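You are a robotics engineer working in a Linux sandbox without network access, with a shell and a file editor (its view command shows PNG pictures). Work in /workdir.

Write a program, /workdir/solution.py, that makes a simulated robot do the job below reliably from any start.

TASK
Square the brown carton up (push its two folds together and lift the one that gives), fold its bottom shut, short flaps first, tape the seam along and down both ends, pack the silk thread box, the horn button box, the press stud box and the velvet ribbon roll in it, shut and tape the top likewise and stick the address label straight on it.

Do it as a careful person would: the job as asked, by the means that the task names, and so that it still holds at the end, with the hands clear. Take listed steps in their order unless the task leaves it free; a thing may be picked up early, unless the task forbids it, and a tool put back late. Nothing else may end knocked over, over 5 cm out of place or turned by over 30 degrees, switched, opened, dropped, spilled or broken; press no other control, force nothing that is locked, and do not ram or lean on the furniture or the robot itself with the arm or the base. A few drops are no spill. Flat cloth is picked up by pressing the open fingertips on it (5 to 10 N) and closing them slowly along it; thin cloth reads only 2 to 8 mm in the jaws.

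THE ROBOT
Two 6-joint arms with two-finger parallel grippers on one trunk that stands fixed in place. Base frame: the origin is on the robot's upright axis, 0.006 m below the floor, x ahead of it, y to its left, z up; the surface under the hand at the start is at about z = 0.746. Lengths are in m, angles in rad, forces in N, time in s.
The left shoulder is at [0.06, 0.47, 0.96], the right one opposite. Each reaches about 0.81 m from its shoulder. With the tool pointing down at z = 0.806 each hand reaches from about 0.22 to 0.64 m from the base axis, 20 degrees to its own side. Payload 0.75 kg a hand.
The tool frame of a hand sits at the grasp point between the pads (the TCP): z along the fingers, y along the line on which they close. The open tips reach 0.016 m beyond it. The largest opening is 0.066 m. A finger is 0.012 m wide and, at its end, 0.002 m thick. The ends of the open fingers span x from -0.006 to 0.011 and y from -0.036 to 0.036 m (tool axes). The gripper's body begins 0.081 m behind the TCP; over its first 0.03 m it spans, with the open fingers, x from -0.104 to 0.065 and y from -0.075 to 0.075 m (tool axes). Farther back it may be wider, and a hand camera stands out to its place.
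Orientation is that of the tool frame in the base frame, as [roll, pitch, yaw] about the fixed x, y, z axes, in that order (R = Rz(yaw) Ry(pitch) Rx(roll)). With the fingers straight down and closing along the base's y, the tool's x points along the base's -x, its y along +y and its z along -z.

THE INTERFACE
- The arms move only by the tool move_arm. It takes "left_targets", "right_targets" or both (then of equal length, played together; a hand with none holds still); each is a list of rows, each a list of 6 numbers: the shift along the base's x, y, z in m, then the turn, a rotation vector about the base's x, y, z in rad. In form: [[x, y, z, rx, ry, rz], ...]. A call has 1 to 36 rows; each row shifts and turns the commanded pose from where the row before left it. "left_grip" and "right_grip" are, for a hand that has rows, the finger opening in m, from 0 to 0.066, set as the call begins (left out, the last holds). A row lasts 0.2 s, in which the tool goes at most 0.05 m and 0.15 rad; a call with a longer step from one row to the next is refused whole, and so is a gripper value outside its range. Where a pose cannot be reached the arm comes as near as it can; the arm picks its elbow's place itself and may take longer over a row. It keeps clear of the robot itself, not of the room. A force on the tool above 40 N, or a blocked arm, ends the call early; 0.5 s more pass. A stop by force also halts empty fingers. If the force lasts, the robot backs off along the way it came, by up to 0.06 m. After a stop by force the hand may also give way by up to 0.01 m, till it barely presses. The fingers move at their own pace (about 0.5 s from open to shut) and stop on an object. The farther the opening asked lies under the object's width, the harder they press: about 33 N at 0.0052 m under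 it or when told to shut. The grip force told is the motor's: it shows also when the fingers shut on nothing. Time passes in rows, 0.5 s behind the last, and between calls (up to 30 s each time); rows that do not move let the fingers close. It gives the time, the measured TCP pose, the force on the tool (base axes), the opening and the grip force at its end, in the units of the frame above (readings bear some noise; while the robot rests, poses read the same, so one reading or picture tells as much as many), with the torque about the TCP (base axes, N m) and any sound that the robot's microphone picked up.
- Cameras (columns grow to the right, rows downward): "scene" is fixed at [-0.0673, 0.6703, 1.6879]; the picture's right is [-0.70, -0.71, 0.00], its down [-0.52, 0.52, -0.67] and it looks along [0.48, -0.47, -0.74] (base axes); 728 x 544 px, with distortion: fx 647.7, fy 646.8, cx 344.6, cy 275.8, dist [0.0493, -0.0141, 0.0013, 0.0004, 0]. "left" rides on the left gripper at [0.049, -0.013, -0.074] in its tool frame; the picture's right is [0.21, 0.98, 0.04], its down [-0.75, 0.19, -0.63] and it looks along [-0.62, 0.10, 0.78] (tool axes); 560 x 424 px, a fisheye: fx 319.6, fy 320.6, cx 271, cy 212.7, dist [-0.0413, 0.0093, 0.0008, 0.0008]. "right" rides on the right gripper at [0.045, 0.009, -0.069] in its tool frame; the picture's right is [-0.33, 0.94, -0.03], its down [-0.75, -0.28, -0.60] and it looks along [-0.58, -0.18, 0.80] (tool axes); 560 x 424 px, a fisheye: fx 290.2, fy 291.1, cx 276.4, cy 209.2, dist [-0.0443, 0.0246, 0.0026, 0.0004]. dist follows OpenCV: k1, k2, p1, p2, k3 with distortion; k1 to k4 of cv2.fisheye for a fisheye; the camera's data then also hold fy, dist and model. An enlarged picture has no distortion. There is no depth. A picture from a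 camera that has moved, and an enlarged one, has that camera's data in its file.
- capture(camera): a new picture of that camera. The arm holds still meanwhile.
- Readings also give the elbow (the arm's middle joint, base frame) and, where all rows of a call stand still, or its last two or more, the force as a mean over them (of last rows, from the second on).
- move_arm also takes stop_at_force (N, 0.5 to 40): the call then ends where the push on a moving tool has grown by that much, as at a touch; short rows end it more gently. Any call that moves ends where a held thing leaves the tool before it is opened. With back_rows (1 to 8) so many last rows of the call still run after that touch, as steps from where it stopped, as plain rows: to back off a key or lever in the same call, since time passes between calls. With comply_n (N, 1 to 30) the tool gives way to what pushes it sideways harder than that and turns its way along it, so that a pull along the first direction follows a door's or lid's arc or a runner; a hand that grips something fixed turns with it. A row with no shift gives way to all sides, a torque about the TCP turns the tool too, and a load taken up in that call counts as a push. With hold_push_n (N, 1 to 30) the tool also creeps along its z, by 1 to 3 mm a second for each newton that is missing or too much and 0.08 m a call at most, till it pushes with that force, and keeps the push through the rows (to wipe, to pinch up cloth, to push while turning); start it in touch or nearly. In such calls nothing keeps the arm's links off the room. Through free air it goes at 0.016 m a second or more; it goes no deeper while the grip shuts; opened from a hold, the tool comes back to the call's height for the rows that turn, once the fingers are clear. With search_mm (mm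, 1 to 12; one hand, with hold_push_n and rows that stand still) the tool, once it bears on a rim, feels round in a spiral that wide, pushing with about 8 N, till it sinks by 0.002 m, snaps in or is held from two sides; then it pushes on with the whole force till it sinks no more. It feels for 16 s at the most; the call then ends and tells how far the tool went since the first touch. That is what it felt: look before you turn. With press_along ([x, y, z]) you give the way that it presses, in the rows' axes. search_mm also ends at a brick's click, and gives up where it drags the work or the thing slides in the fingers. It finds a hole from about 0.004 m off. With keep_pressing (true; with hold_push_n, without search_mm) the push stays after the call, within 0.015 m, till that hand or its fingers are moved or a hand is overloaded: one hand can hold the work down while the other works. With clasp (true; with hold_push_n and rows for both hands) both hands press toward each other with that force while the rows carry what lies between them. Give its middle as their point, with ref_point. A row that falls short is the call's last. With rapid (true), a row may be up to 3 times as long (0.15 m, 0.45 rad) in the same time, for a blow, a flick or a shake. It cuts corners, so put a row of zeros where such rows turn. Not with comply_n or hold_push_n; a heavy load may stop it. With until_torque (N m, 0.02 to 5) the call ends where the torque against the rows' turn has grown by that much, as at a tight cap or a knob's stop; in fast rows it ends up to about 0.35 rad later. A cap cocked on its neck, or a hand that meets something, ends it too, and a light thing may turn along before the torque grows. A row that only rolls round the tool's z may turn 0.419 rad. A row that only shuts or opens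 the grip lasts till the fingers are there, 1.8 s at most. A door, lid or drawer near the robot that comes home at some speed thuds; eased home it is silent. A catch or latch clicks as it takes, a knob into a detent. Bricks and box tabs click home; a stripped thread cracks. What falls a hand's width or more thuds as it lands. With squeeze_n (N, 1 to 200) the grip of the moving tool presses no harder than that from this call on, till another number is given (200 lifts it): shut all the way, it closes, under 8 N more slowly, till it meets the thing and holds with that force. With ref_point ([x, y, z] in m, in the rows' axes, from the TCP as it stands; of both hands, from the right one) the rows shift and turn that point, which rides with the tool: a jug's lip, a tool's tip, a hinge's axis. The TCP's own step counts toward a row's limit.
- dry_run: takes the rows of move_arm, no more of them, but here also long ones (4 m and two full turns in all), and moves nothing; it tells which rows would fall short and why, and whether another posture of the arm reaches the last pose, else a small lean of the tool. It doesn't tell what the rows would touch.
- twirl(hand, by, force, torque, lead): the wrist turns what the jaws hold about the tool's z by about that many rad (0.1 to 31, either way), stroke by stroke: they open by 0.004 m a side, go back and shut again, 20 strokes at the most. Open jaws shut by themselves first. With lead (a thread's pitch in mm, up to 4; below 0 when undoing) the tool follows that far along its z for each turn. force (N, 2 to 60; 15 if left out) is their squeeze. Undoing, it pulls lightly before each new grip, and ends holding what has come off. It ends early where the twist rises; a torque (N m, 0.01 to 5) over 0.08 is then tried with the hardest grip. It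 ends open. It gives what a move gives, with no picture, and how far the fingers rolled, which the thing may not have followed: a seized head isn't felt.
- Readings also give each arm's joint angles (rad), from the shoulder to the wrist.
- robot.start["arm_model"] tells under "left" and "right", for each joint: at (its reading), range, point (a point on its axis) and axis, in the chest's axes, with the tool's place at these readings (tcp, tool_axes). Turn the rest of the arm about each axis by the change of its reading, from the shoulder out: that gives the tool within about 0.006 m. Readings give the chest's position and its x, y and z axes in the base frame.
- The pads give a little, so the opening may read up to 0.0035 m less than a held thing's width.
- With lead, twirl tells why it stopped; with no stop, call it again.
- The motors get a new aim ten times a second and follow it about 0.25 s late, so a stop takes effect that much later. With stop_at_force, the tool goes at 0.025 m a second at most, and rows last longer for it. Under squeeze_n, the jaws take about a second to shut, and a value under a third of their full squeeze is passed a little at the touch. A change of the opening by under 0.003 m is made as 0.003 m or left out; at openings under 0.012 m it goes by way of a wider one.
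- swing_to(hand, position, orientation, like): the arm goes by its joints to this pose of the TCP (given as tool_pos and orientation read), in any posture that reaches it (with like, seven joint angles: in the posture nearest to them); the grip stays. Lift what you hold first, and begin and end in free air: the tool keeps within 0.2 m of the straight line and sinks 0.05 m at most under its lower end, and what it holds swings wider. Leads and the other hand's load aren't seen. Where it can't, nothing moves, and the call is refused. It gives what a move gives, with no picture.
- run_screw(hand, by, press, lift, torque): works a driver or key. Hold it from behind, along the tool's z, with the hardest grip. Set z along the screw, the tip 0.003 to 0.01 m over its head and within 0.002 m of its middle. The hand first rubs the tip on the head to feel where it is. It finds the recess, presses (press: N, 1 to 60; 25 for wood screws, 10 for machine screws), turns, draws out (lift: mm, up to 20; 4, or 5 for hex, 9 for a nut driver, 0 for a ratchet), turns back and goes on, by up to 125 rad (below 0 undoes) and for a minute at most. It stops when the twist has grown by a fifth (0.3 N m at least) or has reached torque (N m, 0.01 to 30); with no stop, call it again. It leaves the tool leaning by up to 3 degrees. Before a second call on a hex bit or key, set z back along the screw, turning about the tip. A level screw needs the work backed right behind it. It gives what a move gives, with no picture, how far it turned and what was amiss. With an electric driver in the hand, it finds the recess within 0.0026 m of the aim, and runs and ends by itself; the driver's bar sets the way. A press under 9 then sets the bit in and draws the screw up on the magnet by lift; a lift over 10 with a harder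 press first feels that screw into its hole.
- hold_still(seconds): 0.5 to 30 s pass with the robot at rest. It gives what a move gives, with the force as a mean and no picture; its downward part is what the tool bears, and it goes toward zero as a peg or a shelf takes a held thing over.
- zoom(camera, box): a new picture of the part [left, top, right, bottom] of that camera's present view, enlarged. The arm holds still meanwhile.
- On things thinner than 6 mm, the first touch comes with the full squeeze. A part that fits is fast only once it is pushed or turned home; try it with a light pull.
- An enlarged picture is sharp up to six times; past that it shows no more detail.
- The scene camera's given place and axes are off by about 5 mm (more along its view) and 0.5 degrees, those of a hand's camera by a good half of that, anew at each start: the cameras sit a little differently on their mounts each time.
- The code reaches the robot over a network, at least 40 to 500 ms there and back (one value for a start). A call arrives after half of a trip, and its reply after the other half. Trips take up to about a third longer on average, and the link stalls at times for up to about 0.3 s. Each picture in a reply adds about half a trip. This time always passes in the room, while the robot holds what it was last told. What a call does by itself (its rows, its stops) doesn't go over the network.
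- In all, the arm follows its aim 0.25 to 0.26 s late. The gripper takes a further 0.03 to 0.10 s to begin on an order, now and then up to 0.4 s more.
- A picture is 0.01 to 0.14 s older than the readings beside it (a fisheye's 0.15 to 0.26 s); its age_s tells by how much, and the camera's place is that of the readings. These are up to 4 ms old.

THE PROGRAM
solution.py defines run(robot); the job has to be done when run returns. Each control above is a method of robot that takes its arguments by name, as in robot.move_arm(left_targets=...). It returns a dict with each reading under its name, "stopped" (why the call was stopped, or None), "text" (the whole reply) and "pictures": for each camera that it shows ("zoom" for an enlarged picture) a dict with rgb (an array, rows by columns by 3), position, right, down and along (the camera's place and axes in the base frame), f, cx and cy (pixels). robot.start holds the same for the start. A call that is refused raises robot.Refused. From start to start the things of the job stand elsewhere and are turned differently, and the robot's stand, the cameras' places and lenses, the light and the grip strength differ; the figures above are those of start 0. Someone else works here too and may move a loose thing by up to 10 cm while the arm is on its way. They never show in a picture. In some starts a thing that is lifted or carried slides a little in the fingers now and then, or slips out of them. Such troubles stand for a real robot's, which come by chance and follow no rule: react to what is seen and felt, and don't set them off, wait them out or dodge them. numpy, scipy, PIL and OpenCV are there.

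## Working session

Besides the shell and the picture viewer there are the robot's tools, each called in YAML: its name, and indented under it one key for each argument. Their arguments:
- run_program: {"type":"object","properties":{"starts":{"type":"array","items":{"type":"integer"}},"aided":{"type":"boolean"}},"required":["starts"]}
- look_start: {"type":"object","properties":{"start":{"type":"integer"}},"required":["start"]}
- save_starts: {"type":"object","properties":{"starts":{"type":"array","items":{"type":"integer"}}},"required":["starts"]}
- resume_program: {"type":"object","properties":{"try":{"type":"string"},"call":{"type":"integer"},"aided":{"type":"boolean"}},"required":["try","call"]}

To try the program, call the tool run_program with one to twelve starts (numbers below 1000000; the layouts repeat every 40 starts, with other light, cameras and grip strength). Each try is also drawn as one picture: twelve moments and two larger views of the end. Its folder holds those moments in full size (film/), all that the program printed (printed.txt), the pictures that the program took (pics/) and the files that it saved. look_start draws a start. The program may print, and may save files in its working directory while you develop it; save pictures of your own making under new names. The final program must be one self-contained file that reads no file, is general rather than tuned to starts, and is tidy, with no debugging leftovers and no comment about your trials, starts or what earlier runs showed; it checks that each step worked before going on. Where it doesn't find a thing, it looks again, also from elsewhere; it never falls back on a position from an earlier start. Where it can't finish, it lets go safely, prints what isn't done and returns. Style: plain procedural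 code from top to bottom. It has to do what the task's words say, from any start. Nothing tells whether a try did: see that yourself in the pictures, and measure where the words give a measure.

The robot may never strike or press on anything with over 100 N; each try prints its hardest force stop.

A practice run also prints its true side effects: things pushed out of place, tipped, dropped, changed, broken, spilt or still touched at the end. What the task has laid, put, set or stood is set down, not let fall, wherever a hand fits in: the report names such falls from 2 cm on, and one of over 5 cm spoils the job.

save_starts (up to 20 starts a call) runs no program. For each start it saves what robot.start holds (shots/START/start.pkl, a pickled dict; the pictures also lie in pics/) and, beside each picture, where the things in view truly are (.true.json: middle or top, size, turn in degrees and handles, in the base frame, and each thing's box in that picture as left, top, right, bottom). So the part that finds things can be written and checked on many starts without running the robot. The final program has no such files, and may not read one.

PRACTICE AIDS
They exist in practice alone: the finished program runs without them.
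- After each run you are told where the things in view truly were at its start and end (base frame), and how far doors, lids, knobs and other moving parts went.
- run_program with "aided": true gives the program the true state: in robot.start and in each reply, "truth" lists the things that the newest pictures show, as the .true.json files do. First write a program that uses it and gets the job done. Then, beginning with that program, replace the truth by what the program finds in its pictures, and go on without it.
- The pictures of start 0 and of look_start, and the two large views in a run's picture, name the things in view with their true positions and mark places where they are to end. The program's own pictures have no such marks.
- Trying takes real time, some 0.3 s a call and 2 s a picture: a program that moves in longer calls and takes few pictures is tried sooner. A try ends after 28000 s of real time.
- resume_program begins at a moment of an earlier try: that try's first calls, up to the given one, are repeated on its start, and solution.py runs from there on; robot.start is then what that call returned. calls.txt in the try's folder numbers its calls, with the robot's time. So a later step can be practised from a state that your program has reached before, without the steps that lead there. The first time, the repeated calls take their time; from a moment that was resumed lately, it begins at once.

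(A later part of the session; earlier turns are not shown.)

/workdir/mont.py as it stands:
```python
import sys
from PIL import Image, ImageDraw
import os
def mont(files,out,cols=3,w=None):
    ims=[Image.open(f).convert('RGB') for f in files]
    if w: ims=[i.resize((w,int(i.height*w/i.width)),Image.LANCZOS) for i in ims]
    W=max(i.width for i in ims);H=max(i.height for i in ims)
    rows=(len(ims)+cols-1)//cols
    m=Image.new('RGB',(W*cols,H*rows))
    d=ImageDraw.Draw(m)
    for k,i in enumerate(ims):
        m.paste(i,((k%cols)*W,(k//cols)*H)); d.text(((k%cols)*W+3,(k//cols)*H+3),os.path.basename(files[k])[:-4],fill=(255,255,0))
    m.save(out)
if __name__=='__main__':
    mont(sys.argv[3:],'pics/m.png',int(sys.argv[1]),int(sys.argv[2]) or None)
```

```bash
cd /workdir && cat src/1_arm.py src/2_room.py src/3_things.py
```

```text
import math
from contextlib import suppress
from itertools import groupby, product

import cv2
import numpy as np
from scipy import ndimage
from scipy.linalg import block_diag
from scipy.spatial.transform import Rotation

X, Y, Z = np.eye(3)
DEG = np.pi / 180
SIDES = ("left", "right")
SHOULDER = {"left": np.array([0.06, 0.47, 0.96]), "right": np.array([0.06, -0.47, 0.96])}
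MIRROR = {"left": np.array([-1, 1, 1, -1, 1, -1]), "right": np.ones(6)}
UPPER, BEND, FORE, HAND = 0.30585, 0.19595, 0.3, 0.1997
LOW = np.array([-3.0, -1.75, 0.36, -3.0, -1.78, -3.0])
HIGH = np.array([3.0, 1.21, 3.05, 3.0, 2.16, 3.0])
STIFFNESS = np.array([150, 265, 227, 60, 100, 10])
TIP = np.array([0.002, 0, 0.016])

BASE = {side: (SHOULDER[side], np.eye(3)) for side in SIDES}
ZERO = {side: np.zeros(6) for side in SIDES}
S = {}


class Trouble(Exception):
    """A step can't be done, or didn't work."""


# ---------------------------------------------------------------- geometry

def unit(v):
    v = np.asarray(v, float)
    return v / np.linalg.norm(v)


def rot(v):
    x, y, z = v
    a = math.sqrt(x * x + y * y + z * z) + 1e-12
    k = np.array([[0, -z, y], [z, 0, -x], [-y, x, 0]]) / a
    return np.eye(3) + math.sin(a) * k + (1 - math.cos(a)) * k @ k


def rotvec(m):
    return Rotation.from_matrix(m).as_rotvec()


def frame(z, x):
    """Tool axes with the fingers along z and the camera's side toward x."""
    z = unit(z)
    x = unit(x - np.dot(x, z) * z)
    return np.column_stack([x, np.cross(z, x), z])


def spin(axis, degrees):
    return rot(axis * degrees * DEG)


def tool(tilt, heading, roll):
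    """Tool axes that are tilted from straight down toward a heading; at roll 0 the camera is underneath."""
    return spin(Z, heading) @ spin(Y, 180 - tilt) @ spin(Z, roll)


def heading_of(v):
    return math.atan2(v[1], v[0]) / DEG


# ---------------------------------------------------------------- arms
# A pose is (place of the fingertips' middle, tool axes). BASE and ZERO hold where each arm truly stands
# and what its joint readings lack, as far as the cameras have shown.

def chain(q, shoulder, axes):
    """Elbow, wrist, fingertips and tool axes at these joint angles."""
    base = axes @ rot(Z * q[0])
    elbow = shoulder + base @ rot(Y * (q[1] + BEND)) @ Z * UPPER
    arm = base @ rot(Y * (q[1] + q[2]))
    wrist = elbow + arm @ Z * FORE
    m = arm @ rot(Z * q[3]) @ rot(Y * q[4]) @ rot(Z * q[5])
    return elbow, wrist, wrist + m @ (Z * HAND + TIP), m


def forward(side, q):
    return chain(q, *BASE[side])


def as_read(side, q):
    """The pose that the robot takes the hand to have at these joint angles."""
    return chain(q - ZERO[side], SHOULDER[side], np.eye(3))[2:]


def arm_angles(wrist):
    """The first three joint angles for the wrist at a place, counted from the shoulder."""
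    d = np.linalg.norm(wrist)
    e = math.acos((d * d - UPPER ** 2 - FORE ** 2) / (2 * UPPER * FORE))
    lift = math.acos(wrist[2] / d) - math.atan2(FORE * math.sin(e), UPPER + FORE * math.cos(e))
    return math.atan2(wrist[1], wrist[0]), lift - BEND, e + BEND


def within_range(side, q):
    return min((q - ZERO[side] - LOW).min(), (HIGH + ZERO[side] - q).min())


def posture(side, p, m, bend=0):
    """The joint angles that reach a pose, with the wrist bent down (1), up (-1) or either way; or None."""
    shoulder, axes = BASE[side]
    wrist = (p - m @ (Z * HAND + TIP) - shoulder) @ axes
    if not 0.05 < np.linalg.norm(wrist) < UPPER + FORE:
        return None
    q0, q1, q2 = arm_angles(wrist)
    n = (axes @ rot(Z * q0) @ rot(Y * (q1 + q2))).T @ m
    for s in [bend] if bend else (1, -1):
        q = np.array([q0, q1, q2, math.atan2(s * n[1, 2], s * n[0, 2]),
                      s * math.atan2(math.hypot(n[0, 2], n[1, 2]), n[2, 2]), math.atan2(s * n[2, 1], -s * n[2, 0])])
        if within_range(side, q) > 0:
            return q
    return None


def next_posture(side, p, m, last):
    """The joint angles for a pose that the arm comes to from others without a jump, or None."""
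    for bend in (np.sign(last[4]), -np.sign(last[4])):
        q = posture(side, p, m, bend)
        if q is not None and (np.abs(q - last).max() < 1.6 or abs(q[4]) + abs(last[4]) < 0.3 and np.abs(q - last).max() < 3):
            return q
    return None


def joints(side):
    return np.delete(np.array(S["reply"][side + "_joint angles"], float), 2) * MIRROR[side] + ZERO[side]


def pose(side):
    return forward(side, joints(side))[2:]


def aim(side):
    """Where the hand was last sent."""
    return S[side]["aim"]


def width(side):
    return S["reply"][side + "_grip_width"]


def reset_aim(side):
    """Take up the arm from where it stopped."""
    q, drag = joints(side), np.zeros(6)
    S[side] = dict(sent=as_read(side, q + lead(side, q, drag)), aim=pose(side), q=q, drag=drag, trim=np.zeros(6), known=False)


def lead(side, q, drag):
    """By how much the joints must be led to make up for their sag and friction."""
    r = np.linalg.norm((forward(side, q)[1] - SHOULDER[side])[:2]) - 0.45
    sag = np.array([0, 24 + 62 * r, 6.3, 0, 0, 0])
    friction = np.array([3.4, 20 + 35 * r, 9 + 10 * r, 4, 5, 4])
    return (friction * drag - sag) / 1000


def pushing(side, p, m, force):
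    """The pose to aim at so that the fingertips, held up at p, push with a force."""
    q = posture(side, p, m)
    if q is None:
        return p, m
    torque = np.array([(forward(side, q + d)[2] - p) @ force for d in np.eye(6) * 1e-5]) / 1e-5
    return forward(side, np.clip(q + torque / STIFFNESS, LOW + ZERO[side] + 0.001, HIGH + ZERO[side] - 0.001))[2:]


def step_between(a, b):
    return np.r_[(b[0] - b[1] @ TIP) - (a[0] - a[1] @ TIP), rotvec(b[1] @ a[1].T)]


def advance(side, arm, q):
    """Move an arm's aim on to these joint angles, and give the row that leads there."""
    drag = np.clip(arm["drag"] + (q - arm["q"]) / 0.002, -1, 1)
    trim = arm["trim"] * np.exp(-np.abs(q - arm["q"]).max() / 0.5)
    sent = as_read(side, np.clip(q + lead(side, q, drag) + trim, LOW - 0.04 + ZERO[side], HIGH + 0.005 + ZERO[side]))
    row = step_between(arm["sent"], sent)
    arm.update(sent=sent, aim=forward(side, q)[2:], q=q, drag=drag, trim=trim)
    return row


def drive(routes, **options):
    """Take arms through lists of joint angles."""
    arms = {s: dict(S[s]) for s in routes}
    rows = {s: [] for s in routes}
    for qs in zip(*routes.values()):
        steps = {s: advance(s, arms[s], q) for s, q in zip(routes, qs)}
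        parts = 1 + int(max(max(np.linalg.norm(v[:3]) / 0.049, np.linalg.norm(v[3:]) / 0.149) for v in steps.values()))
        for s in routes:
            rows[s] += [(steps[s] / parts).tolist()] * parts
    for i in range(0, max(map(len, rows.values())), 36):
        S["reply"] = S["robot"].move_arm(**{s + "_targets": rows[s][i:i + 36] for s in routes}, **options)
        if S["reply"]["stopped"] or "out of reach" in S["reply"]["text"]:
            for s in SIDES if S["reply"]["stopped"] else routes:
                reset_aim(s)
            raise Trouble(S["reply"]["stopped"] or "a hand fell short")
    for s, arm in arms.items():
        if arm["q"][4] * joints(s)[4] < -0.01:
            arm["q"] = joints(s)
    S.update(arms)


def move(left=None, right=None, step=0.025, turn=0.12, **options):
    """Take one hand or both straight through lists of poses."""
    ways = {s: [aim(s), *way] for s, way in zip(SIDES, (left, right)) if way is not None}
    routes = {s: [S[s]["q"]] for s in ways}
    for legs in zip(*(zip(way, way[1:]) for way in ways.values())):
        legs = [(p0, m0, p - p0, rotvec(m @ m0.T)) for (p0, m0), (p, m) in legs]
        n = 1 + int(max(max(np.linalg.norm(dp) / step, np.linalg.norm(dm) / turn) for _, _, dp, dm in legs))
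        for (s, (p, m, dp, dm)), k in product(zip(ways, legs), np.arange(1, n + 1) / n):
            q = next_posture(s, p + k * dp, rot(k * dm) @ m, routes[s][-1])
            if q is None:
                raise Trouble(f"the {s} hand can't reach {np.round(p + k * dp, 3)}")
            routes[s].append(q)
    drive({s: route[1:] for s, route in routes.items()}, **options)


def go(side, p, m=None, **options):
    move(**{side: [(p, aim(side)[1] if m is None else m)]}, **options)


def shift(side, by, **options):
    go(side, aim(side)[0] + by, **options)


def grip(side, opening, **options):
    move(**{side: [aim(side)] * 3, side + "_grip": opening}, **options)
    return width(side)


def settle(*sides, within=0.0025):
    """In free air, take out what is left between the aim and the reading."""
    for _ in range(2):
        off = [s for s in sides if np.linalg.norm(aim(s)[0] - pose(s)[0]) > within]
        if not off:
            return
        for s in off:
            arm = S[s]
            arm["trim"] = np.clip(arm["trim"] + arm["q"] - joints(s), -0.08, 0.08)
            arm["q"] = joints(s)
        move(**{s: [aim(s)] for s in off})


def take_up(side, q=None):
    """Swing a free hand to joint angles, or to where it is; after that its commanded pose is known."""
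    q = joints(side) if q is None else q
    p, m = as_read(side, q)
    S["reply"] = S["robot"].swing_to(hand=side, position=(p - m @ TIP).tolist(),
                                     orientation=Rotation.from_matrix(m).as_euler("xyz").tolist(),
                                     like=np.insert((q - ZERO[side]) * MIRROR[side], 2, 0).tolist())
    reset_aim(side)
    if S["reply"]["stopped"]:
        raise Trouble(S["reply"]["stopped"])
    S[side].update(sent=(p, m), aim=forward(side, q)[2:], drag=np.array([0, 1, 0.6, 0, 0, 0]), known=True)


def pin(side, p, m, force):
    """Press down on a spot, and keep pressing."""
    S["pinned"][side] = p, m
    move(**{side: [(p, m), pushing(side, p, m, -Z * force)]}, step=0.008)


def unpin(side):
    p, m = S["pinned"].pop(side)
    move(**{side: [(p, m), (p + Z * 0.018, m), (p + Z * 0.025 - m[:, 2] * 0.03, m)]}, step=0.008)


def wait(seconds):
    while seconds > 0:
        S["reply"] = S["robot"].hold_still(seconds=float(np.clip(seconds, 0.5, 30)))
        seconds -= 30


# ---------------------------------------------------------------- room to move
# A block is (middle, axes, half sizes). S["room"] names lists of blocks; S["held"] has those in each hand.

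def block(o, m, low, high):
    """A block from two corners, in mm along the axes m from o."""
    low, high = np.array(low) / 1000, np.array(high) / 1000
    return o + m @ (low + high) / 2, m, (high - low) / 2


def moved(blocks, p, m):
    return [(p + m @ c, m @ k, half) for c, k, half in blocks]


STAND = [block(np.zeros(3), np.eye(3), *corners) for corners in (
    ((-300, -610, 775), (182, 610, 820)), ((-290, -50, 820), (-180, 50, 1600)),
    ((0, 415, 820), (115, 525, 960)), ((0, -525, 820), (115, -415, 960)),
    ((0, 415, 820), (148, 525, 885)), ((0, -525, 820), (148, -415, 885)))]
BODY = [block(-TIP, np.eye(3), *corners) for corners in (
    ((-26, -76, -98), (30, 76, -73)), ((-34, -25, -185), (25, 25, -98)), ((-110, -25, -137), (-34, 25, -93)),
    ((30, -28, -92), (68, 28, -62)), ((-45, -45, -245), (45, 45, -180)))]
FINGER = np.array([(x, y, z) for z, xs, ys in (
    (16, (-4, 8), (0, 2)), (0, (-8, 12), (1, 9)), (-15, (-13, 17), (2, 16)), (-30, (-19, 24), (4, 23)),
    (-45, (-24, 35), (6, 27)), (-60, (-16, 26), (6, 27))) for x in xs for y in ys]) / 1000 - TIP
FINGER = np.vstack([FINGER, (FINGER[4:] + FINGER[:-4]) / 2])


def fingers(opening):
    finger = FINGER + Y * opening / 2
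    return np.vstack([finger, finger * [1, -1, 1]])


def forearm(side, q):
    return block(forward(side, q)[0], rot(Z * q[0]) @ rot(Y * (q[1] + q[2])), (-35, -40, -30), (35, 40, 300))


def upper_arm(side, q):
    return block(SHOULDER[side], rot(Z * q[0]) @ rot(Y * q[1]), (-35, -45, -40), (35, 45, 340))


def arm_blocks(side, q, opening):
    wide = opening * 500
    jaws = [block(-TIP, np.eye(3), (low, -thick - wide, back), (high, thick + wide, front))
            for low, high, thick, back, front in ((-24, 35, 27, -73, -28), (-16, 20, 19, -28, -5), (-7, 11, 8, -5, 16))]
    return moved(BODY + jaws + S["held"][side], *forward(side, q)[2:]) + [forearm(side, q)]


def distance(points, blocks):
    """The least distance of points from blocks; below zero inside one."""
    if not blocks or not len(points):
        return 1.0
    c, m, half = (np.array(v) for v in zip(*blocks))
    d = np.abs((points - c[:, None]) @ m) - half[:, None]
    deep = d.max(-1).min()
    return deep if deep < 0 else math.sqrt((np.maximum(d, 0) ** 2).sum(-1).min())


def apart(some, others):
    """The least gap between two lists of blocks, by their separating axes; below zero if they overlap."""
    if not some or not others:
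        return 1.0
    c, m, a = (np.array(v)[:, None] for v in zip(*some))
    d, k, b = (np.array(v)[None] for v in zip(*others))
    r, t = m.swapaxes(2, 3) @ k, m.swapaxes(2, 3) @ (d - c)[..., None]
    a, b, s = a[..., None], b[:, :, None], np.abs(r) + 1e-6
    u, v = [1, 2, 0], [2, 0, 1]
    faces = np.maximum(np.abs(t) - a - (s * b).sum(3, keepdims=True),
                       np.abs((t * r).sum(2, keepdims=True)) - b - (s * a).sum(2, keepdims=True))
    edges = (np.abs(t[:, :, v] * r[:, :, u] - t[:, :, u] * r[:, :, v]) - a[:, :, u] * s[:, :, v] - a[:, :, v] * s[:, :, u]
             - b[..., u] * s[..., v] - b[..., v] * s[..., u]) / np.sqrt(np.maximum(1 - r * r, 1e-16))
    return np.maximum(faces, edges).max((2, 3)).min()


def other(side):
    return SIDES[side == "left"]


def blocks_but(*names):
    return [b for name, blocks in S["room"].items() if name not in names for b in blocks]


def clearance(side, q, opening, touch=(), skip=(), near=(), beside=()):
    """The room round an arm. Its fingers and load may meet what touch names and the blocks near;
    beside are the other arm's blocks."""
    p, m = forward(side, q)[2:]
    tips, body, load = p + fingers(opening) @ m.T, [*moved(BODY, p, m), forearm(side, q)], moved(S["held"][side], p, m)
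    untouched, robot = blocks_but(*touch, *skip), [(c, k, half + 0.01) for c, k, half in (*STAND, *beside)]
    return min(distance(tips, untouched + robot), apart(load, untouched + robot), apart(body, [*blocks_but(*skip), *near, *robot]),
               apart(body[:4] + load, [upper_arm(side, q)]))


def slack(side, q):
    """How far the joints are from their ends and the wrist from straight, as a length to compare with a clearance."""
    return min(within_range(side, q), abs(q[4]) - 0.1) * 0.1


def postures(side, poses):
    """The least slack and the joint angles along poses. The wrist bends the way that takes less turning, if it can."""
    found = [(-1.0, [])]
    for bend in (1, -1):
        qs = []
        for at in poses:
            q = next_posture(side, *at, qs[-1]) if qs else posture(side, *at, bend)
            if q is None:
                break
            qs.append(q)
        else:
            found.append((min(slack(side, q) for q in qs), qs))
    return max(found, key=lambda f: min(f[0], 0.02) - 0.0001 * sum(abs(q[3]) for q in f[1][:1]))


def margin(side, poses, opening=0.0, near=None, **options):
    """The least room that an arm has along poses; below zero if it can't go there."""
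    least, qs = postures(side, poses)
    for q, blocks in zip(qs, near or [()] * len(qs)):
        least = min(least, clearance(side, q, opening, near=blocks, **options))
        if least < -0.005:
            break
    return least


def resting(side):
    """The blocks of an arm where it is."""
    return arm_blocks(side, joints(side), width(side))


def choose(what, options, score, enough=0.015, least=0.002):
    """The first option that leaves enough room, or else the one that leaves most."""
    best, most = None, least
    for option in options:
        room = score(option)
        if room > most:
            best, most = option, room
        if room >= enough:
            break
    if best is None:
        raise Trouble(f"there is no room to {what}")
    return best


def choose_pair(what, options, way, score, opening=0.0, enough=0.015):
    """An option for each hand, such that both have room and their ways keep apart."""
    good = {}
    for side in SIDES:
        good[side] = []
        for option in options[side]:
            room = min(score(side, option), enough)
            if room > 0:
                good[side].append((room, option, postures(side, way(side, option))[1]))
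            if sum(found[0] >= enough for found in good[side]) >= 25:
                break

    def together(pair):
        left, right = pair
        apart = min(clearance("left", a, 0.0, skip=S["room"], beside=arm_blocks("right", b, opening))
                    for a, b in zip(left[2], right[2]))
        return min(left[0], right[0], apart)

    ranked = [list(enumerate(sorted(good[side], key=lambda found: -found[0])[:25])) for side in SIDES]
    pairs = sorted(product(*ranked), key=lambda pair: pair[0][0] + pair[1][0])
    left, right = choose(what, ((a[1], b[1]) for a, b in pairs), together, enough)
    return {"left": left[1], "right": right[1]}


def hold(side, name=None, blocks=(), at=None):
    """Note what a hand carries, from its blocks in the room while the hand is at a pose."""
    p, m = at or pose(side)
    S["load"][side], S["held"][side] = name, moved(blocks, -m.T @ p, m.T)


def travel(side, way, opening=None):
    """Go through free air to the first of some poses, by a detour if the direct line is too tight."""
    if not S[side]["known"]:
        take_up(side)
    ahead = postures(side, way)[1] or postures(side, way[:1])[1]
    if not ahead:
        raise Trouble(f"the {side} hand can't reach {np.round(way[0][0], 3)}")
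    start, end = S[side]["q"], ahead[0]
    beside = resting(other(side))
    wide = max(width(side), opening or 0)
    ends = [(q, clearance(side, q, wide, beside=beside) - 0.004) for q in (start, end)]

    def route(vias):
        stops = [start, *vias, end]
        return [q for a, b in zip(stops, stops[1:]) for q in np.linspace(a, b, int(np.abs(b - a).max() / 0.08) + 2)[1:]]

    def spare(qs):
        least = 1.0
        for q in qs[::3] + qs[1::3] + qs[2::3]:
            wanted = min(0.035, *(room + 0.04 * np.abs(q - e).max() for e, room in ends))
            least = min(least, clearance(side, q, wide, beside=beside) - wanted)
            if least < -0.015:
                break
        return least

    def raised(q, by):
        wrist = forward(side, q)[1] - SHOULDER[side] + Z * by
        return np.r_[arm_angles(wrist * min(1, 0.56 / np.linalg.norm(wrist))), q[3:]]

    def detours():
        yield []
        for by in (0.05, 0.1, 0.17, 0.25, 0.35):
            yield [raised((start + end) / 2, by)]
            yield [raised(start, by), raised(end, by)]
        random = np.random.default_rng(0)
        for spread in np.linspace(0.2, 0.9, 200):
            vias = [np.clip(raised(q, 0.12) + random.normal(0, spread, 6) * [0.5, 0.5, 0.5, 1, 0.6, 1], LOW + 0.15, HIGH - 0.15)
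                    for q in (start, end)]
            if all(abs(q[4]) > 0.2 for q in vias):
                yield vias

    qs = choose(f"move the {side} hand", map(route, detours()), spare, enough=0, least=-0.015)
    # A swing leads through a straight wrist more surely than rows do.
    for _, part in groupby([q for q in qs[:-1] if abs(q[4]) > 0.15] + qs[-1:], lambda q: q[4] > 0):
        part = list(part)
        if part[0][4] * S[side]["q"][4] < 0:
            with suppress(S["robot"].Refused):
                take_up(side, part[0])
        drive({side: part}, **({} if opening is None else {side + "_grip": opening}))


# ---------------------------------------------------------------- the things of the job
# The standing carton has x across the seam, y along it and z up, from the middle of its walls.
# Its walls and upper flaps count round from +x; a flap's angle is 0 upright and 90 shut.

BOARD = np.array([0.18, 0.43])
HALF = np.array([0.0765, 0.1065])
HINGE = np.array([0.0505, 0.0465])
FLAP, CARD = 0.075, 0.0035
LID = HINGE[0] + CARD / 2
FLAPS = ("far flap", "left flap", "near flap", "right flap")
CARTON = ("walls", *FLAPS)
GOODS = {"silk thread box": (85, 45, 32), "horn button box": (60, 48, 30), "press stud box": (70, 42, 26),
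         "velvet ribbon roll": (52, 52, 28)}
HANDLE, ROLLER, ROLLER_RADIUS = np.array([-0.03, -0.017, 0.016]), np.array([0.141, -0.051, 0.029]), 0.012
GUN_GRASP = tool(36, 0, 180)


def wall_frame(c, k, i, shear):
    """The middle of a wall, and axes with x out of its outer face and z up."""
    return c + k @ spin(Z, 90 * i + shear * (1 - i % 2)) @ X * HALF[i % 2], k @ spin(Z, 90 * i + shear * (i % 2))


def flap_frame(c, k, i, angle):
    """The middle of a flap's crease, and axes with x out of its outer face and z toward its edge."""
    o, m = wall_frame(c, k, i, S["shear"])
    return o + m[:, 2] * HINGE[i % 2], m @ spin(Y, -angle)


def flap_block(c, k, i, angle):
    wide = HALF[1 - i % 2] * 1000 - 1
    return block(*flap_frame(c, k, i, angle), (-2, -wide, 0), (2, wide, FLAP * 1000))


def note_carton(c, k, flaps, shear=0.0):
    S.update(carton=(c, k), flaps=list(flaps), shear=shear)
    wide, high, depth = 1000 * HALF[::-1], 1000 * HINGE, 1000 * (c - S["board"][0])[2]
    S["room"]["walls"] = [block(*wall_frame(c, k, i, shear), (-2, -wide[i % 2], -depth), (2, wide[i % 2], high[i % 2]))
                          for i in range(4)]
    for i, name in enumerate(FLAPS):
        S["room"][name] = [flap_block(c, k, i, flaps[i])]


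def note_flaps(angles):
    note_carton(*S["carton"], [angles.get(i, a) for i, a in enumerate(S["flaps"])], S["shear"])


def flat_block(o, k):
    return block(o, k, (-126, -362, 0), (126, 0, 12))


def tube_block(c, k):
    return c, k, np.r_[HALF + CARD / 2, HINGE[0] + FLAP]


def closed_block(c, k):
    return block(c, k, (-79, -109, -126), (79, 109, 53))


def gun_blocks(g, m):
    return [block(g, m, *corners) for corners in (
        ((-20, -24, 0), (90, 40, 58)), ((3, -47, 0), (67, 63, 58)), ((-153, -32, 12), (-20, -2, 46)),
        ((60, -63, 0), (153, -25, 58)))]


def note_lying_gun(g, m):
    S["gun"], S["room"]["gun"] = (g, m), gun_blocks(g, m)


def ground(p):
    """The place under a point, on the board or on the table beside it."""
    o, b = S["board"]
    return np.r_[p[:2], o[2] - 0.012 * np.any(np.abs((p - o) @ b)[:2] > BOARD)]
```

```bash
cd /workdir && python3 mont.py 2 700 runs/097_start3/v325_gun.jpg runs/097_start0/v280_carton.jpg runs/097_start0/v291_carton.jpg; ls runs/097_start3/film runs/097_start0/film; for r in 12 13 3; do echo == $r; grep -n -B3 -A4 'e\[.* [2-9][0-9]\] .*g6[56]' runs/097_start$r/printed.txt | cut -c1-170 | head -24; done
```

```text
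runs/097_start0/film:
00_0s.png
01_46s.png
02_82s.png
03_114s.png
04_152s.png
05_192s.png
06_260s.png
07_332s.png
08_412s.png
09_523s.png
10_682s.png
11_804s.png

runs/097_start3/film:
00_0s.png
01_50s.png
02_85s.png
03_112s.png
04_144s.png
05_191s.png
06_259s.png
07_327s.png
08_419s.png
09_528s.png
10_697s.png
11_817s.png
== 12
148-235 L[ 370 -81 1015] e[-1 2 -2] 1d F[ 1 -1 3] g65.9   | W90 c[353,-225,888] y-49 t90 BB=27 FB=90 FT=3 LB=90 RB=90 
149-236 L[ 370 -84 1017] e[-1 -1 1] 0d F[-7 10 -3] g65.9   
150-237 L[ 352 -104 948] e[ 5 -1 11] 1d F[ 1 2 10] g65.9   | W90 c[353,-225,888] y-49 t90 BB=82 FB=90 FT=3 LB=90 RB=90 
151:238 L[ 350 -103 941] e[ 9 -11 43] 6d F[ 3 -2 22] g65.9   | W90 c[353,-225,888] y-49 t90 BB=90 FB=90 FT=3 LB=90 RB=90 
152-239 R[ 287 -208 1036] e[-1 0 -1] 1d F[ 0 1 -6] g0.0   | W90 c[350,-227,888] y-49 t90 BB=90 FB=85 FT=5 LB=90 RB=90 
153-240 R[ 234 -314 1099] e[-2 0 0] 0d F[ 2 0 -6] g65.9   | W90 c[350,-227,888] y-49 t90 BB=90 FB=53 FT=4 LB=90 RB=90 
154-   carton q0.48/578 [1,0] 2 at [16,4] 4 sh 1 fl 81(90) 85(90) 51 89 
155-Trouble: the flaps don't lie flat
--
176-271 L[ 221 30 1470] e[ 2 -8 -7] 1d F[ 2 -3 2] g65.9   
177-272 L[ 371 -94 1017] e[ 0 -1 0] 0d F[-6 6 -1] g65.9   | W89 c[351,-225,888] y-46 t90 BB=42 FB=90 LB=90 RB=90 
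178-273 L[ 351 -114 946] e[2 1 9] 1d F[2 0 8] g65.9   | W89 c[351,-225,888] y-46 t90 BB=89 FB=90 LB=90 RB=90 
179:274 L[ 346 -115 945] e[ 6 -9 50] 5d F[ 0 -1 25] g65.9   | W89 c[351,-225,888] y-46 t90 BB=90 FB=90 LB=90 RB=90 
180-275 R[ 331 -180 1037] e[ 0 -2 0] 1d F[ 0 1 -5] g0.0   | W89 c[347,-228,888] y-46 t90 BB=90 FB=90 FT=3 LB=90 RB=90 
181-276 R[ 236 -313 1101] e[0 1 2] 0d F[5 2 4] g65.9   
182-   carton q0.56/660 [1,-1] 2 at [11,3] 7 sh 1 fl 88 95(90) 90 90 
183-   DRAG gun [15,-30,0] 16
--
225-341 L[ 194 19 1450] e[ 2 -10 -10] 1d F[ 1 -5 4] g65.9   
226-343 L[ 362 -84 1018] e[0 1 1] 0d F[-3 7 -1] g65.9   
227-344 L[ 338 -109 943] e[-2 -1 6] 1d F[0 2 7] g65.9   | W89 c[348,-224,888] y-46 t90 BB=90 FB=90 LB=90 RB=90 
228:345 L[ 337 -108 943] e[ 1 -12 44] 5d F[ 2 -6 24] g65.9   
229-346 R[ 330 -180 1037] e[ 0 -2 1] 1d F[-1 1 -5] g0.0   | W89 c[344,-227,888] y-46 t90 BB=90 FB=90 FT=3 LB=90 RB=90 
230-347 R[ 236 -314 1100] e[0 0 1] 0d F[4 2 3] g65.9   
== 13
159-253 L[ 227 -196 1158] e[ -2 -4 -20] 2d F[-3 7 -3] g66.0   
160-254 L[ 330 -159 1013] e[-1 1 -1] 0d F[-5 10 -2] g66.0   
161-255 L[ 309 -182 946] e[ 2 -1 13] 1d F[ 2 -1 9] g66.0   | W90 c[309,-302,886] y-48 t90 BB=84 FB=90 LB=90 RB=90 
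162:256 L[ 306 -180 940] e[ 1 -12 53] 6d F[ 1 -4 26] g66.0   | W90 c[309,-302,886] y-48 t90 BB=90 FB=90 LB=90 RB=90 
163-257 R[ 247 -287 1031] e[-1 0 -3] 0d F[ 0 1 -5] g0.0   | W90 c[300,-310,885] y-48 t90 BB=90 BT=-7 FB=84 FT=9 LB=90 RB=90 
164-258 R[ 187 -374 1094] e[ 0 -1 -2] 1d F[ 1 1 -4] g65.6   | W90 c[300,-310,885] y-48 t90 BB=90 BT=-6 FB=84 FT=9 LB=90 RB=90 
165-   carton q0.58/705 [-1,-1] 2 at [12,-7] 4 sh 0 fl 88 89 84 90 
166-264 R[ 285 -732 882] e[-1 -2 0] 0d F[ 2 -2 4] g49.6   | W90 c[307,-304,886] y-48 t90 BB=90 FB=53 FT=9 LB=90 RB=90 
--
229-339 L[ 235 -195 1149] e[ -1 -4 -19] 2d F[ 0 4 -3] g66.0   
230-340 L[ 343 -167 1015] e[1 1 1] 0d F[-4 12 -2] g66.0   
231-341 L[ 319 -188 942] e[1 1 8] 1d F[-1 1 9] g66.0   | W89 c[310,-298,886] y-48 t90 BB=89 FB=90 LB=90 RB=90 
232:342 L[ 317 -187 942] e[ 2 -11 56] 6d F[ 1 -5 25] g66.0   | W89 c[310,-298,885] y-48 t90 BB=90 FB=90 LB=90 RB=90 
233-343 R[ 299 -262 1033] e[ 2 -1 -1] 0d F[ 0 1 -4] g0.0   | W89 c[305,-302,886] y-48 t90 BB=90 FB=90 FT=3 LB=90 RB=90 
234-344 R[ 187 -374 1097] e[ 1 -1 1] 0d F[3 2 4] g66.0   | W88 c[305,-302,886] y-48 t90 BB=90 FB=90 LB=90 RB=90 
235-   carton q0.52/780 [-1,-2] 3 at [19,-1] 5 sh -1 fl 88 99(90) 89 83(90) 
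236-350 R[ 286 -733 883] e[ 0 -3 1] 1d F[ 1 -1 4] g50.0   
--
460-639 L[ 360 -167 943] e[ 1 -2 2] 1d F[-7 10 0] g66.0   
461-640 L[ 359 -166 937] e[ 1 0 -3] 1d F[ 7 -12 -2] g66.0   
462-641 L[ 340 -183 873] e[ 8 0 12] 2d F[1 3 9] g66.0   | W90 c[440,-208,811] y-56 t90 BB=90 BT=90 FB=90 FT=82 LB=90 LT=90 RB=90 RT=90 
463:642 L[ 331 -184 868] e[ 7 -14 53] 5d F[ 5 -7 24] g66.0   | W90 c[440,-208,811] y-56 t90 BB=90 BT=90 FB=90 FT=90 LB=90 LT=90 RB=90 RT=90 
464-643 R[ 236 -292 959] e[ 0 -3 -2] 0d F[ 0 1 -5] g0.0   
465-644 R[ 186 -375 1095] e[-1 -2 -2] 1d F[ 1 1 -5] g66.0   
== 3
152-243 L[ 455 -49 1097] e[-2 0 -9] 1d F[-7 8 -2] g65.9   
153-244 L[ 414 -72 1013] e[-1 1 -1] 0d F[ 1 -1 3] g65.9   
154-245 L[394 -89 949] e[ 7 1 15] 2d F[ 4 -1 9] g65.9   | W91 c[379,-211,885] y-57 t90 BB=73 FB=90 FT=4 LB=90 RB=90 
155:246 L[390 -87 936] e[10 -8 43] 6d F[ 6 -6 23] g65.9   | W91 c[379,-211,885] y-57 t90 BB=90 FB=90 FT=4 LB=90 RB=90 
156-247 R[ 312 -185 1033] e[ 0 -1 -1] 1d F[ 0 0 -4] g0.0   | W92 c[374,-213,885] y-57 t90 BB=90 BT=-3 FB=86 FT=8 LB=90 RB=90 
157-248 R[ 261 -301 1097] e[-2 0 0] 0d F[ 0 0 -5] g65.9   | W92 c[375,-213,885] y-57 t90 BB=90 BT=-3 FB=86 FT=8 LB=90 RB=90 
158-   carton q0.51/593 [0,-3] 3 at [14,0] 3 sh 1 fl 86(90) 90 84 90 
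159-254 R[ 511 -576 882] e[-1 0 -1] 0d F[1 0 3] g49.9   
--
207-312 L[ 418 -84 1009] e[ 0 -1 -6] 0d F[ 4 -5 4] g65.5   
208-313 L[ 417 -84 1018] e[-1 -1 3] 0d F[ 1 -2 -4] g65.5   
209-314 L[ 392 -102 940] e[ 0 -1 6] 1d F[ 3 -4 12] g65.5   | W92 c[379,-214,885] y-56 t90 BB=90 FB=90 LB=90 RB=90 
210:315 L[ 389 -100 939] e[ 4 -10 45] 5d F[ 3 -4 26] g65.5   | W92 c[377,-213,886] y-56 t90 BB=90 FB=90 LB=90 RB=90 
211-316 R[ 263 -302 1098] e[ 0 -1 1] 0d F[4 3 4] g65.9   
212-   carton q0.43/684 [1,-3] 4 at [16,1] 3 sh 1 fl 76(90) 89 70(90) 82(90) 
213-321 R[ 587 -561 882] e[ 1 -1 -1] 0d F[-8 4 0] g49.9   
214-   gun q0.85/182 [-1,-2,0] -1 
--
224-338 L[ 420 -84 1010] e[ 2 1 -5] 0d F[ 10 -16 4] g65.5   
225-339 L[ 416 -86 1016] e[-3 -1 2] 0d F[-3 5 -4] g65.5   
226-340 L[ 390 -104 941] e[-2 -2 6] 1d F[ 2 -4 11] g65.5   | W92 c[379,-216,885] y-57 t90 BB=90 FB=90 LB=90 RB=90 
227:341 L[ 389 -102 939] e[ 3 -10 45] 5d F[-3 4 24] g65.5   | W92 c[378,-214,886] y-57 t90 BB=90 FB=90 LB=90 RB=90 
228-342 R[ 264 -303 1097] e[ 1 -2 0] 0d F[5 3 4] g65.9   
229-   carton q0.46/650 [1,-3] 3 at [17,0] 3 sh 1 fl 76(90) 89 70(90) 87(90) 
```

View /workdir/pics/m.png

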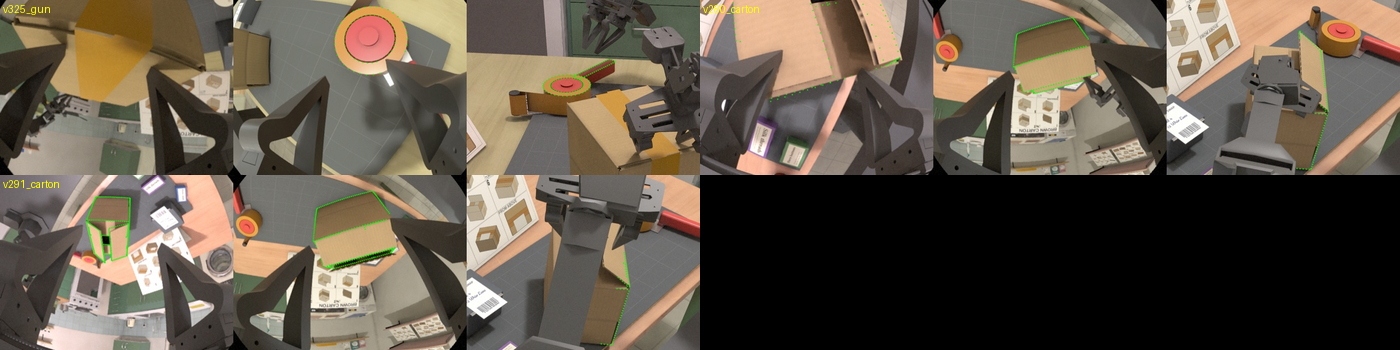

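```bash
cd /workdir && cat vt.py | head -60; cat dev/h.py | head -150
```

```text
import pickle,glob,sys,json,time,os
for _f in sorted(glob.glob('/workdir/src/*.py')): exec(compile(open(_f).read(),_f,'exec'))
np.set_printoptions(precision=2,suppress=True,linewidth=200)
def rdir(run): return glob.glob(f'/workdir/runs/{run}' + ('' if 'start' in run else '*'))[0]
def states(run):
    f=open(rdir(run)+'/state.pkl','rb'); o={}
    while True:
        try: i,d=pickle.load(f); o[i]=d
        except EOFError: return o
def loadpic(f):
    c=json.load(open(f[:-4]+'.json')); c={k:(np.array(v) if isinstance(v,list) else v) for k,v in c.items()}
    c['rgb']=cv2.imread(f)[:,:,::-1].copy(); return c
def draw(views,scale=1,col=(0,255,0),ims=None):
    out=[]
    for i,(c,e,b) in enumerate(views):
        im=ims[i] if ims else cv2.resize((255*(c['rgb']/255.)**0.7).astype(np.uint8),None,fx=scale,fy=scale)
        s=in_view(c,e[:,0],b)
        for u in (project(c,e[s,0])+0.5)*scale-0.5: cv2.circle(im,tuple(np.rint(u*16).astype(int).tolist()),14,col,-1,cv2.LINE_AA,4)
        out.append(im)
    return out
def tile(ims,cols=3,w=None):
    w=w or ims[0].shape[1]; ims=[cv2.resize(i,(w,round(i.shape[0]*w/i.shape[1])),interpolation=cv2.INTER_AREA) for i in ims]; h=max(i.shape[0] for i in ims)
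    o=np.zeros((h*-(-len(ims)//cols),w*cols,3),np.uint8)
    for j,i in enumerate(ims): o[j//cols*h:j//cols*h+i.shape[0],j%cols*w:(j%cols+1)*w]=i
    cv2.imwrite('/workdir/pics/m.png',o[:,:,::-1])
def shot(s):
    r=pickle.load(open(f'/workdir/shots/{s}/start.pkl','rb')); T={}
    for f in glob.glob(f'/workdir/shots/{s}/pics/*.true.json'):
        t=json.load(open(f)); T.update({x['name']:x for x in (t if isinstance(t,list) else t['things'])})
    S.update(reply=r,T=T,held={h:[] for h in SIDES}); note_errors(np.zeros(42))
    return [prepared(n,p) for n,p in r['pictures'].items()]
def tb():
    b=S['T']['black project board']; return np.r_[np.array(b['centre'])+Z*0.006,(b['yaw']+90)*DEG]
def tour(run):
    st=states(run); pics=[l.split() for l in open(rdir(run)+'/printed.txt') if l.startswith('PIC')]
    files=[f for f in sorted(glob.glob(rdir(run)+'/pics/*.png')) if '000_' not in f and 'scene' not in f][-len(pics):]
    def get(j):
        d=st[int(pics[j][1])]; S.update(reply=d['reply'],T=d['T']); return prepared(pics[j][2],loadpic(files[j]))
    return get
def ortho(c,o,m,xr,yr,z,res=0.5):
    y,x=np.mgrid[yr[1]:yr[0]:-res,xr[0]:xr[1]:res]; im=sample((255*(c['rgb']/255.)**.7).astype(np.uint8),project(c,o+np.stack([x,y,x*0+z],-1)@m.T/1000))
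    for gx in range(-(-xr[0]//20)*20,xr[1],20):
        u=int((gx-xr[0])/res); cv2.putText(im,str(gx),(u-10,10),0,0.35,(255,255,0),1)
        for gy in range(-(-yr[0]//20)*20,yr[1],20):
            v=int((yr[1]-gy)/res); cv2.drawMarker(im,(u,v),(0,255,255),cv2.MARKER_CROSS,4); cv2.putText(im,str(gy),(1,v+3),0,0.35,(255,255,0),1)
    return im
def cams(run,call,*files):
    st=states(run); S.update(st[call]); note_errors(S['errors'])
    return [prepared(f.split('_')[1].replace('zoom','scene'),loadpic(f'{rdir(run)}/pics/{f}.png')) for f in files]
def at_call(run,call,n=3):
    """the cameras of the n pictures taken up to this call"""
    calls=[int(l.split()[0]) for l in open(rdir(run)+'/calls.txt') if l.split()[-1] in('capture','zoom')]
    files=[os.path.basename(f)[:-4] for f in sorted(glob.glob(rdir(run)+'/pics/*.png'),key=lambda f:int(os.path.basename(f).split('_')[0])) if '/000_' not in f]
    m=list(zip(calls[::-1],files[::-1]))[::-1]
    return cams(run,call,*[f for c,f in m if c<=call][-n:])

from scipy.optimize import least_squares
import pickle, os, time, traceback, warnings
warnings.simplefilter('ignore')
np.set_printoptions(precision=4,suppress=True,linewidth=200)
D=DEG
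DOWN=np.diag([-1.,1,-1])
VERB=[1]
class Wrap:
    def __init__(s,r,n): s.r=r; s.n=n; s.Refused=r.Refused; s.start=r.start; s.f=open('state.pkl','wb'); s.last=None; s.mid=False
    def dump(s):
        if s.last and VERB[0]:
            r=S['reply']; k,kw=s.last; o=''
            for h in SIDES:
                if h+'_targets' in kw or kw.get('hand')==h:
                    a,b=pose(h); p,m=aim(h)
                    o+=f"{h[0].upper()}{(a*1000).round().astype(int)} e{((a-p)*1000).round().astype(int)} {np.degrees(np.linalg.norm(rotvec(b@m.T))):.0f}d F{np.round(r[h+'_contact_force']).astype(int)} g{r[h+'_grip_width']*1000:.1f} "
            if o and not s.mid: print(s.n,' '.join(o.split()),r['stopped'] or '','REACH' if 'out of reach' in r['text'] else '',*[f'{k}: {v}' for k,v in r.items() if not k.startswith(('left_','right_','chest')) and 'allow' not in k and 'stop' not in k and k not in('stopped','text','time','arm_model','truth','pictures')],tline())
        s.last=None
        d={k:v for k,v in S.items() if k not in('robot','shots','fresh')}
        if 'scene' in d: d['scene']={k:v for k,v in d['scene'].items() if k not in('rgb','shade','slopes','free','robot')}
        d['reply']=d['reply']; d['reply']={k:v for k,v in d['reply'].items() if k not in('pictures','truth')}
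        pickle.dump((s.n,d),s.f); s.f.flush()
    def __getattr__(s,k):
        def f(**kw):
            s.dump(); s.n+=1; r=getattr(s.r,k)(**kw); s.last=(k,kw); s.mid=len(kw.get('left_targets',kw.get('right_targets',[])))==36 and not r['stopped']; truth(r); return r
        return f
def truth(r):
    S.setdefault('fresh',{}).update({t['name']:t for t in r.get('truth',[])})
    S.setdefault('T',{}).update({t['name']:t for t in r.get('truth',[])})
    for t in r.get('truth',[]):
        if t['name'].endswith('wall'): S['wall']=180-t['now'] if 'back' in t['name'] else t['now']
def tline():
    o=f"| W{S.get('wall',0):.0f} "; T=S['T']
    for n in sorted(T):
        t=T[n]
        if 'now' in t:
            if abs(t['now'])>2.5 and 'wall' not in n: o+=''.join(w[0] for w in n.split()[2:4]).upper()+f"={t['now']:.0f} "
        elif n in('brown carton','red tape gun')[:S.get('tn',1)]: o+=f"{n.split()[-1][0]}{[round(1000*v) for v in t.get('centre',t.get('top'))]} y{t.get('yaw'):.0f} t{t.get('tilt')} ".replace(', ',',')
    if o==S.get('tline'): return ''
    S['tline']=o
    return o
def say(*a):
    S['robot'].dump(); print('  ',*a,tline())
def load_state():
    f=open(f'/workdir/runs/{RESUME[0]}/state.pkl','rb'); o=None
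    try:
        while True:
            i,d=pickle.load(f)
            if i==int(RESUME[1]) and (o is None or d.get('staged')==i and o.get('stagename')!=d.get('stagename')): o=d
    except EOFError: return o
def run(robot):
    n=0; S.update(reply=robot.start,room={},load=dict.fromkeys(SIDES),held={s:[] for s in SIDES},packed=[],pinned={})
    for s in SIDES: S[s]={}; reset_aim(s)
    if RESUME:
        n=int(RESUME[1]); f=open(f'/workdir/runs/{RESUME[0]}/state.pkl','rb')
        d=load_state()
        if 'r' in d:
            for s in SIDES: p,m=d.pop(s); reset_aim(s,(p+m@TIP,m))
            d.pop('r')
        S.update(d); S['reply']=robot.start
        if 'errors' in S: note_errors(S['errors']); S['scene']['free']=np.zeros((544,728)); S['place']=S.get('place') or 'gun' in S and work_place(); 'gun' in S and S.setdefault('home',(S['gun'][0]+S['gun'][1][:,1]*S.get('aside',0),S['gun'][1]))
    else: S['cam']={k:v for k,v in robot.start['pictures']['scene'].items() if k!='rgb'}
    S['robot']=Wrap(robot,n); truth(robot.start)
    try: main(S['robot'])
    except Exception: S['robot'].dump(); print("\n".join(l for l in traceback.format_exc().split("\n") if l.startswith("  File") or not l.startswith(" "))[-500:])
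    finally: S['robot'].dump(); print('END',S['robot'].n,round(S['reply']['time'])); print(' '*3000)
def peek(p,half=0.2):
    c=S['scene']; uv=project(c,p); h=half*c['f']/np.dot(np.array(p)-c['position'],c['along'])
    w=h*4/3; u=np.clip(uv[0],w,728-w); v=np.clip(uv[1],h,544-h)
    return S['robot'].zoom(camera='scene',box=[int(max(0,u-w)),int(max(0,v-h)),int(min(728,u+w)),int(min(544,v+h))])
def cap(c='scene'): return S['robot'].capture(camera=c)
def variant(starts):
    b=np.array(S['T']['black project board']['centre'][:2])
    P={0:(.469,-.283),1:(.419,-.157),2:(.42,-.164),3:(.522,-.234),4:(.483,-.283),5:(.483,-.093),6:(.469,-.148),7:(.45,-.178),8:(.485,-.198),9:(.441,-.153),10:(.464,-.194),11:(.482,-.305),12:(.403,-.207),13:(.39,-.405),14:(.479,-.331),15:(.482,-.172),16:(.479,-.136),17:(.504,-.105),18:(.456,-.226),19:(.458,-.123)}
    return int(np.argmin([np.linalg.norm(b-P[s]) for s in starts]))
def wall(): return S['wall']
def ang(n): return S['T'][f'brown carton {n} flap']['now']
def tboard():
    b=S['T']['black project board']; return np.array(b['centre'])+Z*0.006,rot(Z*(b['yaw']+90)*D)
def tcarton():
    """middle of the walls; axes: x front->back wall, y right->left wall, z toward the bottom flaps"""
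    c={k:np.array(S['T'][('brown carton '+k).strip()]['centre']) for k in('','back wall','left wall','right wall')}
    y=unit(c['left wall']-c['right wall']); x=c['back wall']-c['']; x=unit(x-y*(x@y))
    return sum(c.values())/4,np.column_stack([x,y,np.cross(x,y)])
def flat():
    t=S['T']['brown carton left wall']; i=S['T']['brown carton inside']; C=rot(Z*(i['yaw']+90)*D)
    o=np.array(t['centre'])+C@[0,0.075,0]; o[2]=S['T']['black project board']['foot_top_z'][1]
    return o,C
def sync():
    for s in SIDES: take_up(s)
def cstate():
    c,K=tcarton(); say('carton',(c*1000).round(),'x',K[:,0].round(2),'z',K[:,2].round(2))
def qs(side,p,m): print(side,posture(side,p,m))
def gunframe():
    o,B=tboard(); return o+B@[0.007,-0.321,0],B@rot(Z*10*D)
def lean(tilt, heading=90):
    """The direction that is tilt degrees from straight down, toward a heading."""
    t, h = tilt * DEG, heading * DEG
    return np.array([np.sin(t) * np.cos(h), np.sin(t) * np.sin(h), -np.cos(t)])


def lab():
    t=S['T']['address label']; say('label',t['centre'],t['yaw'],t['tilt'],t['foot_top_z'])
```

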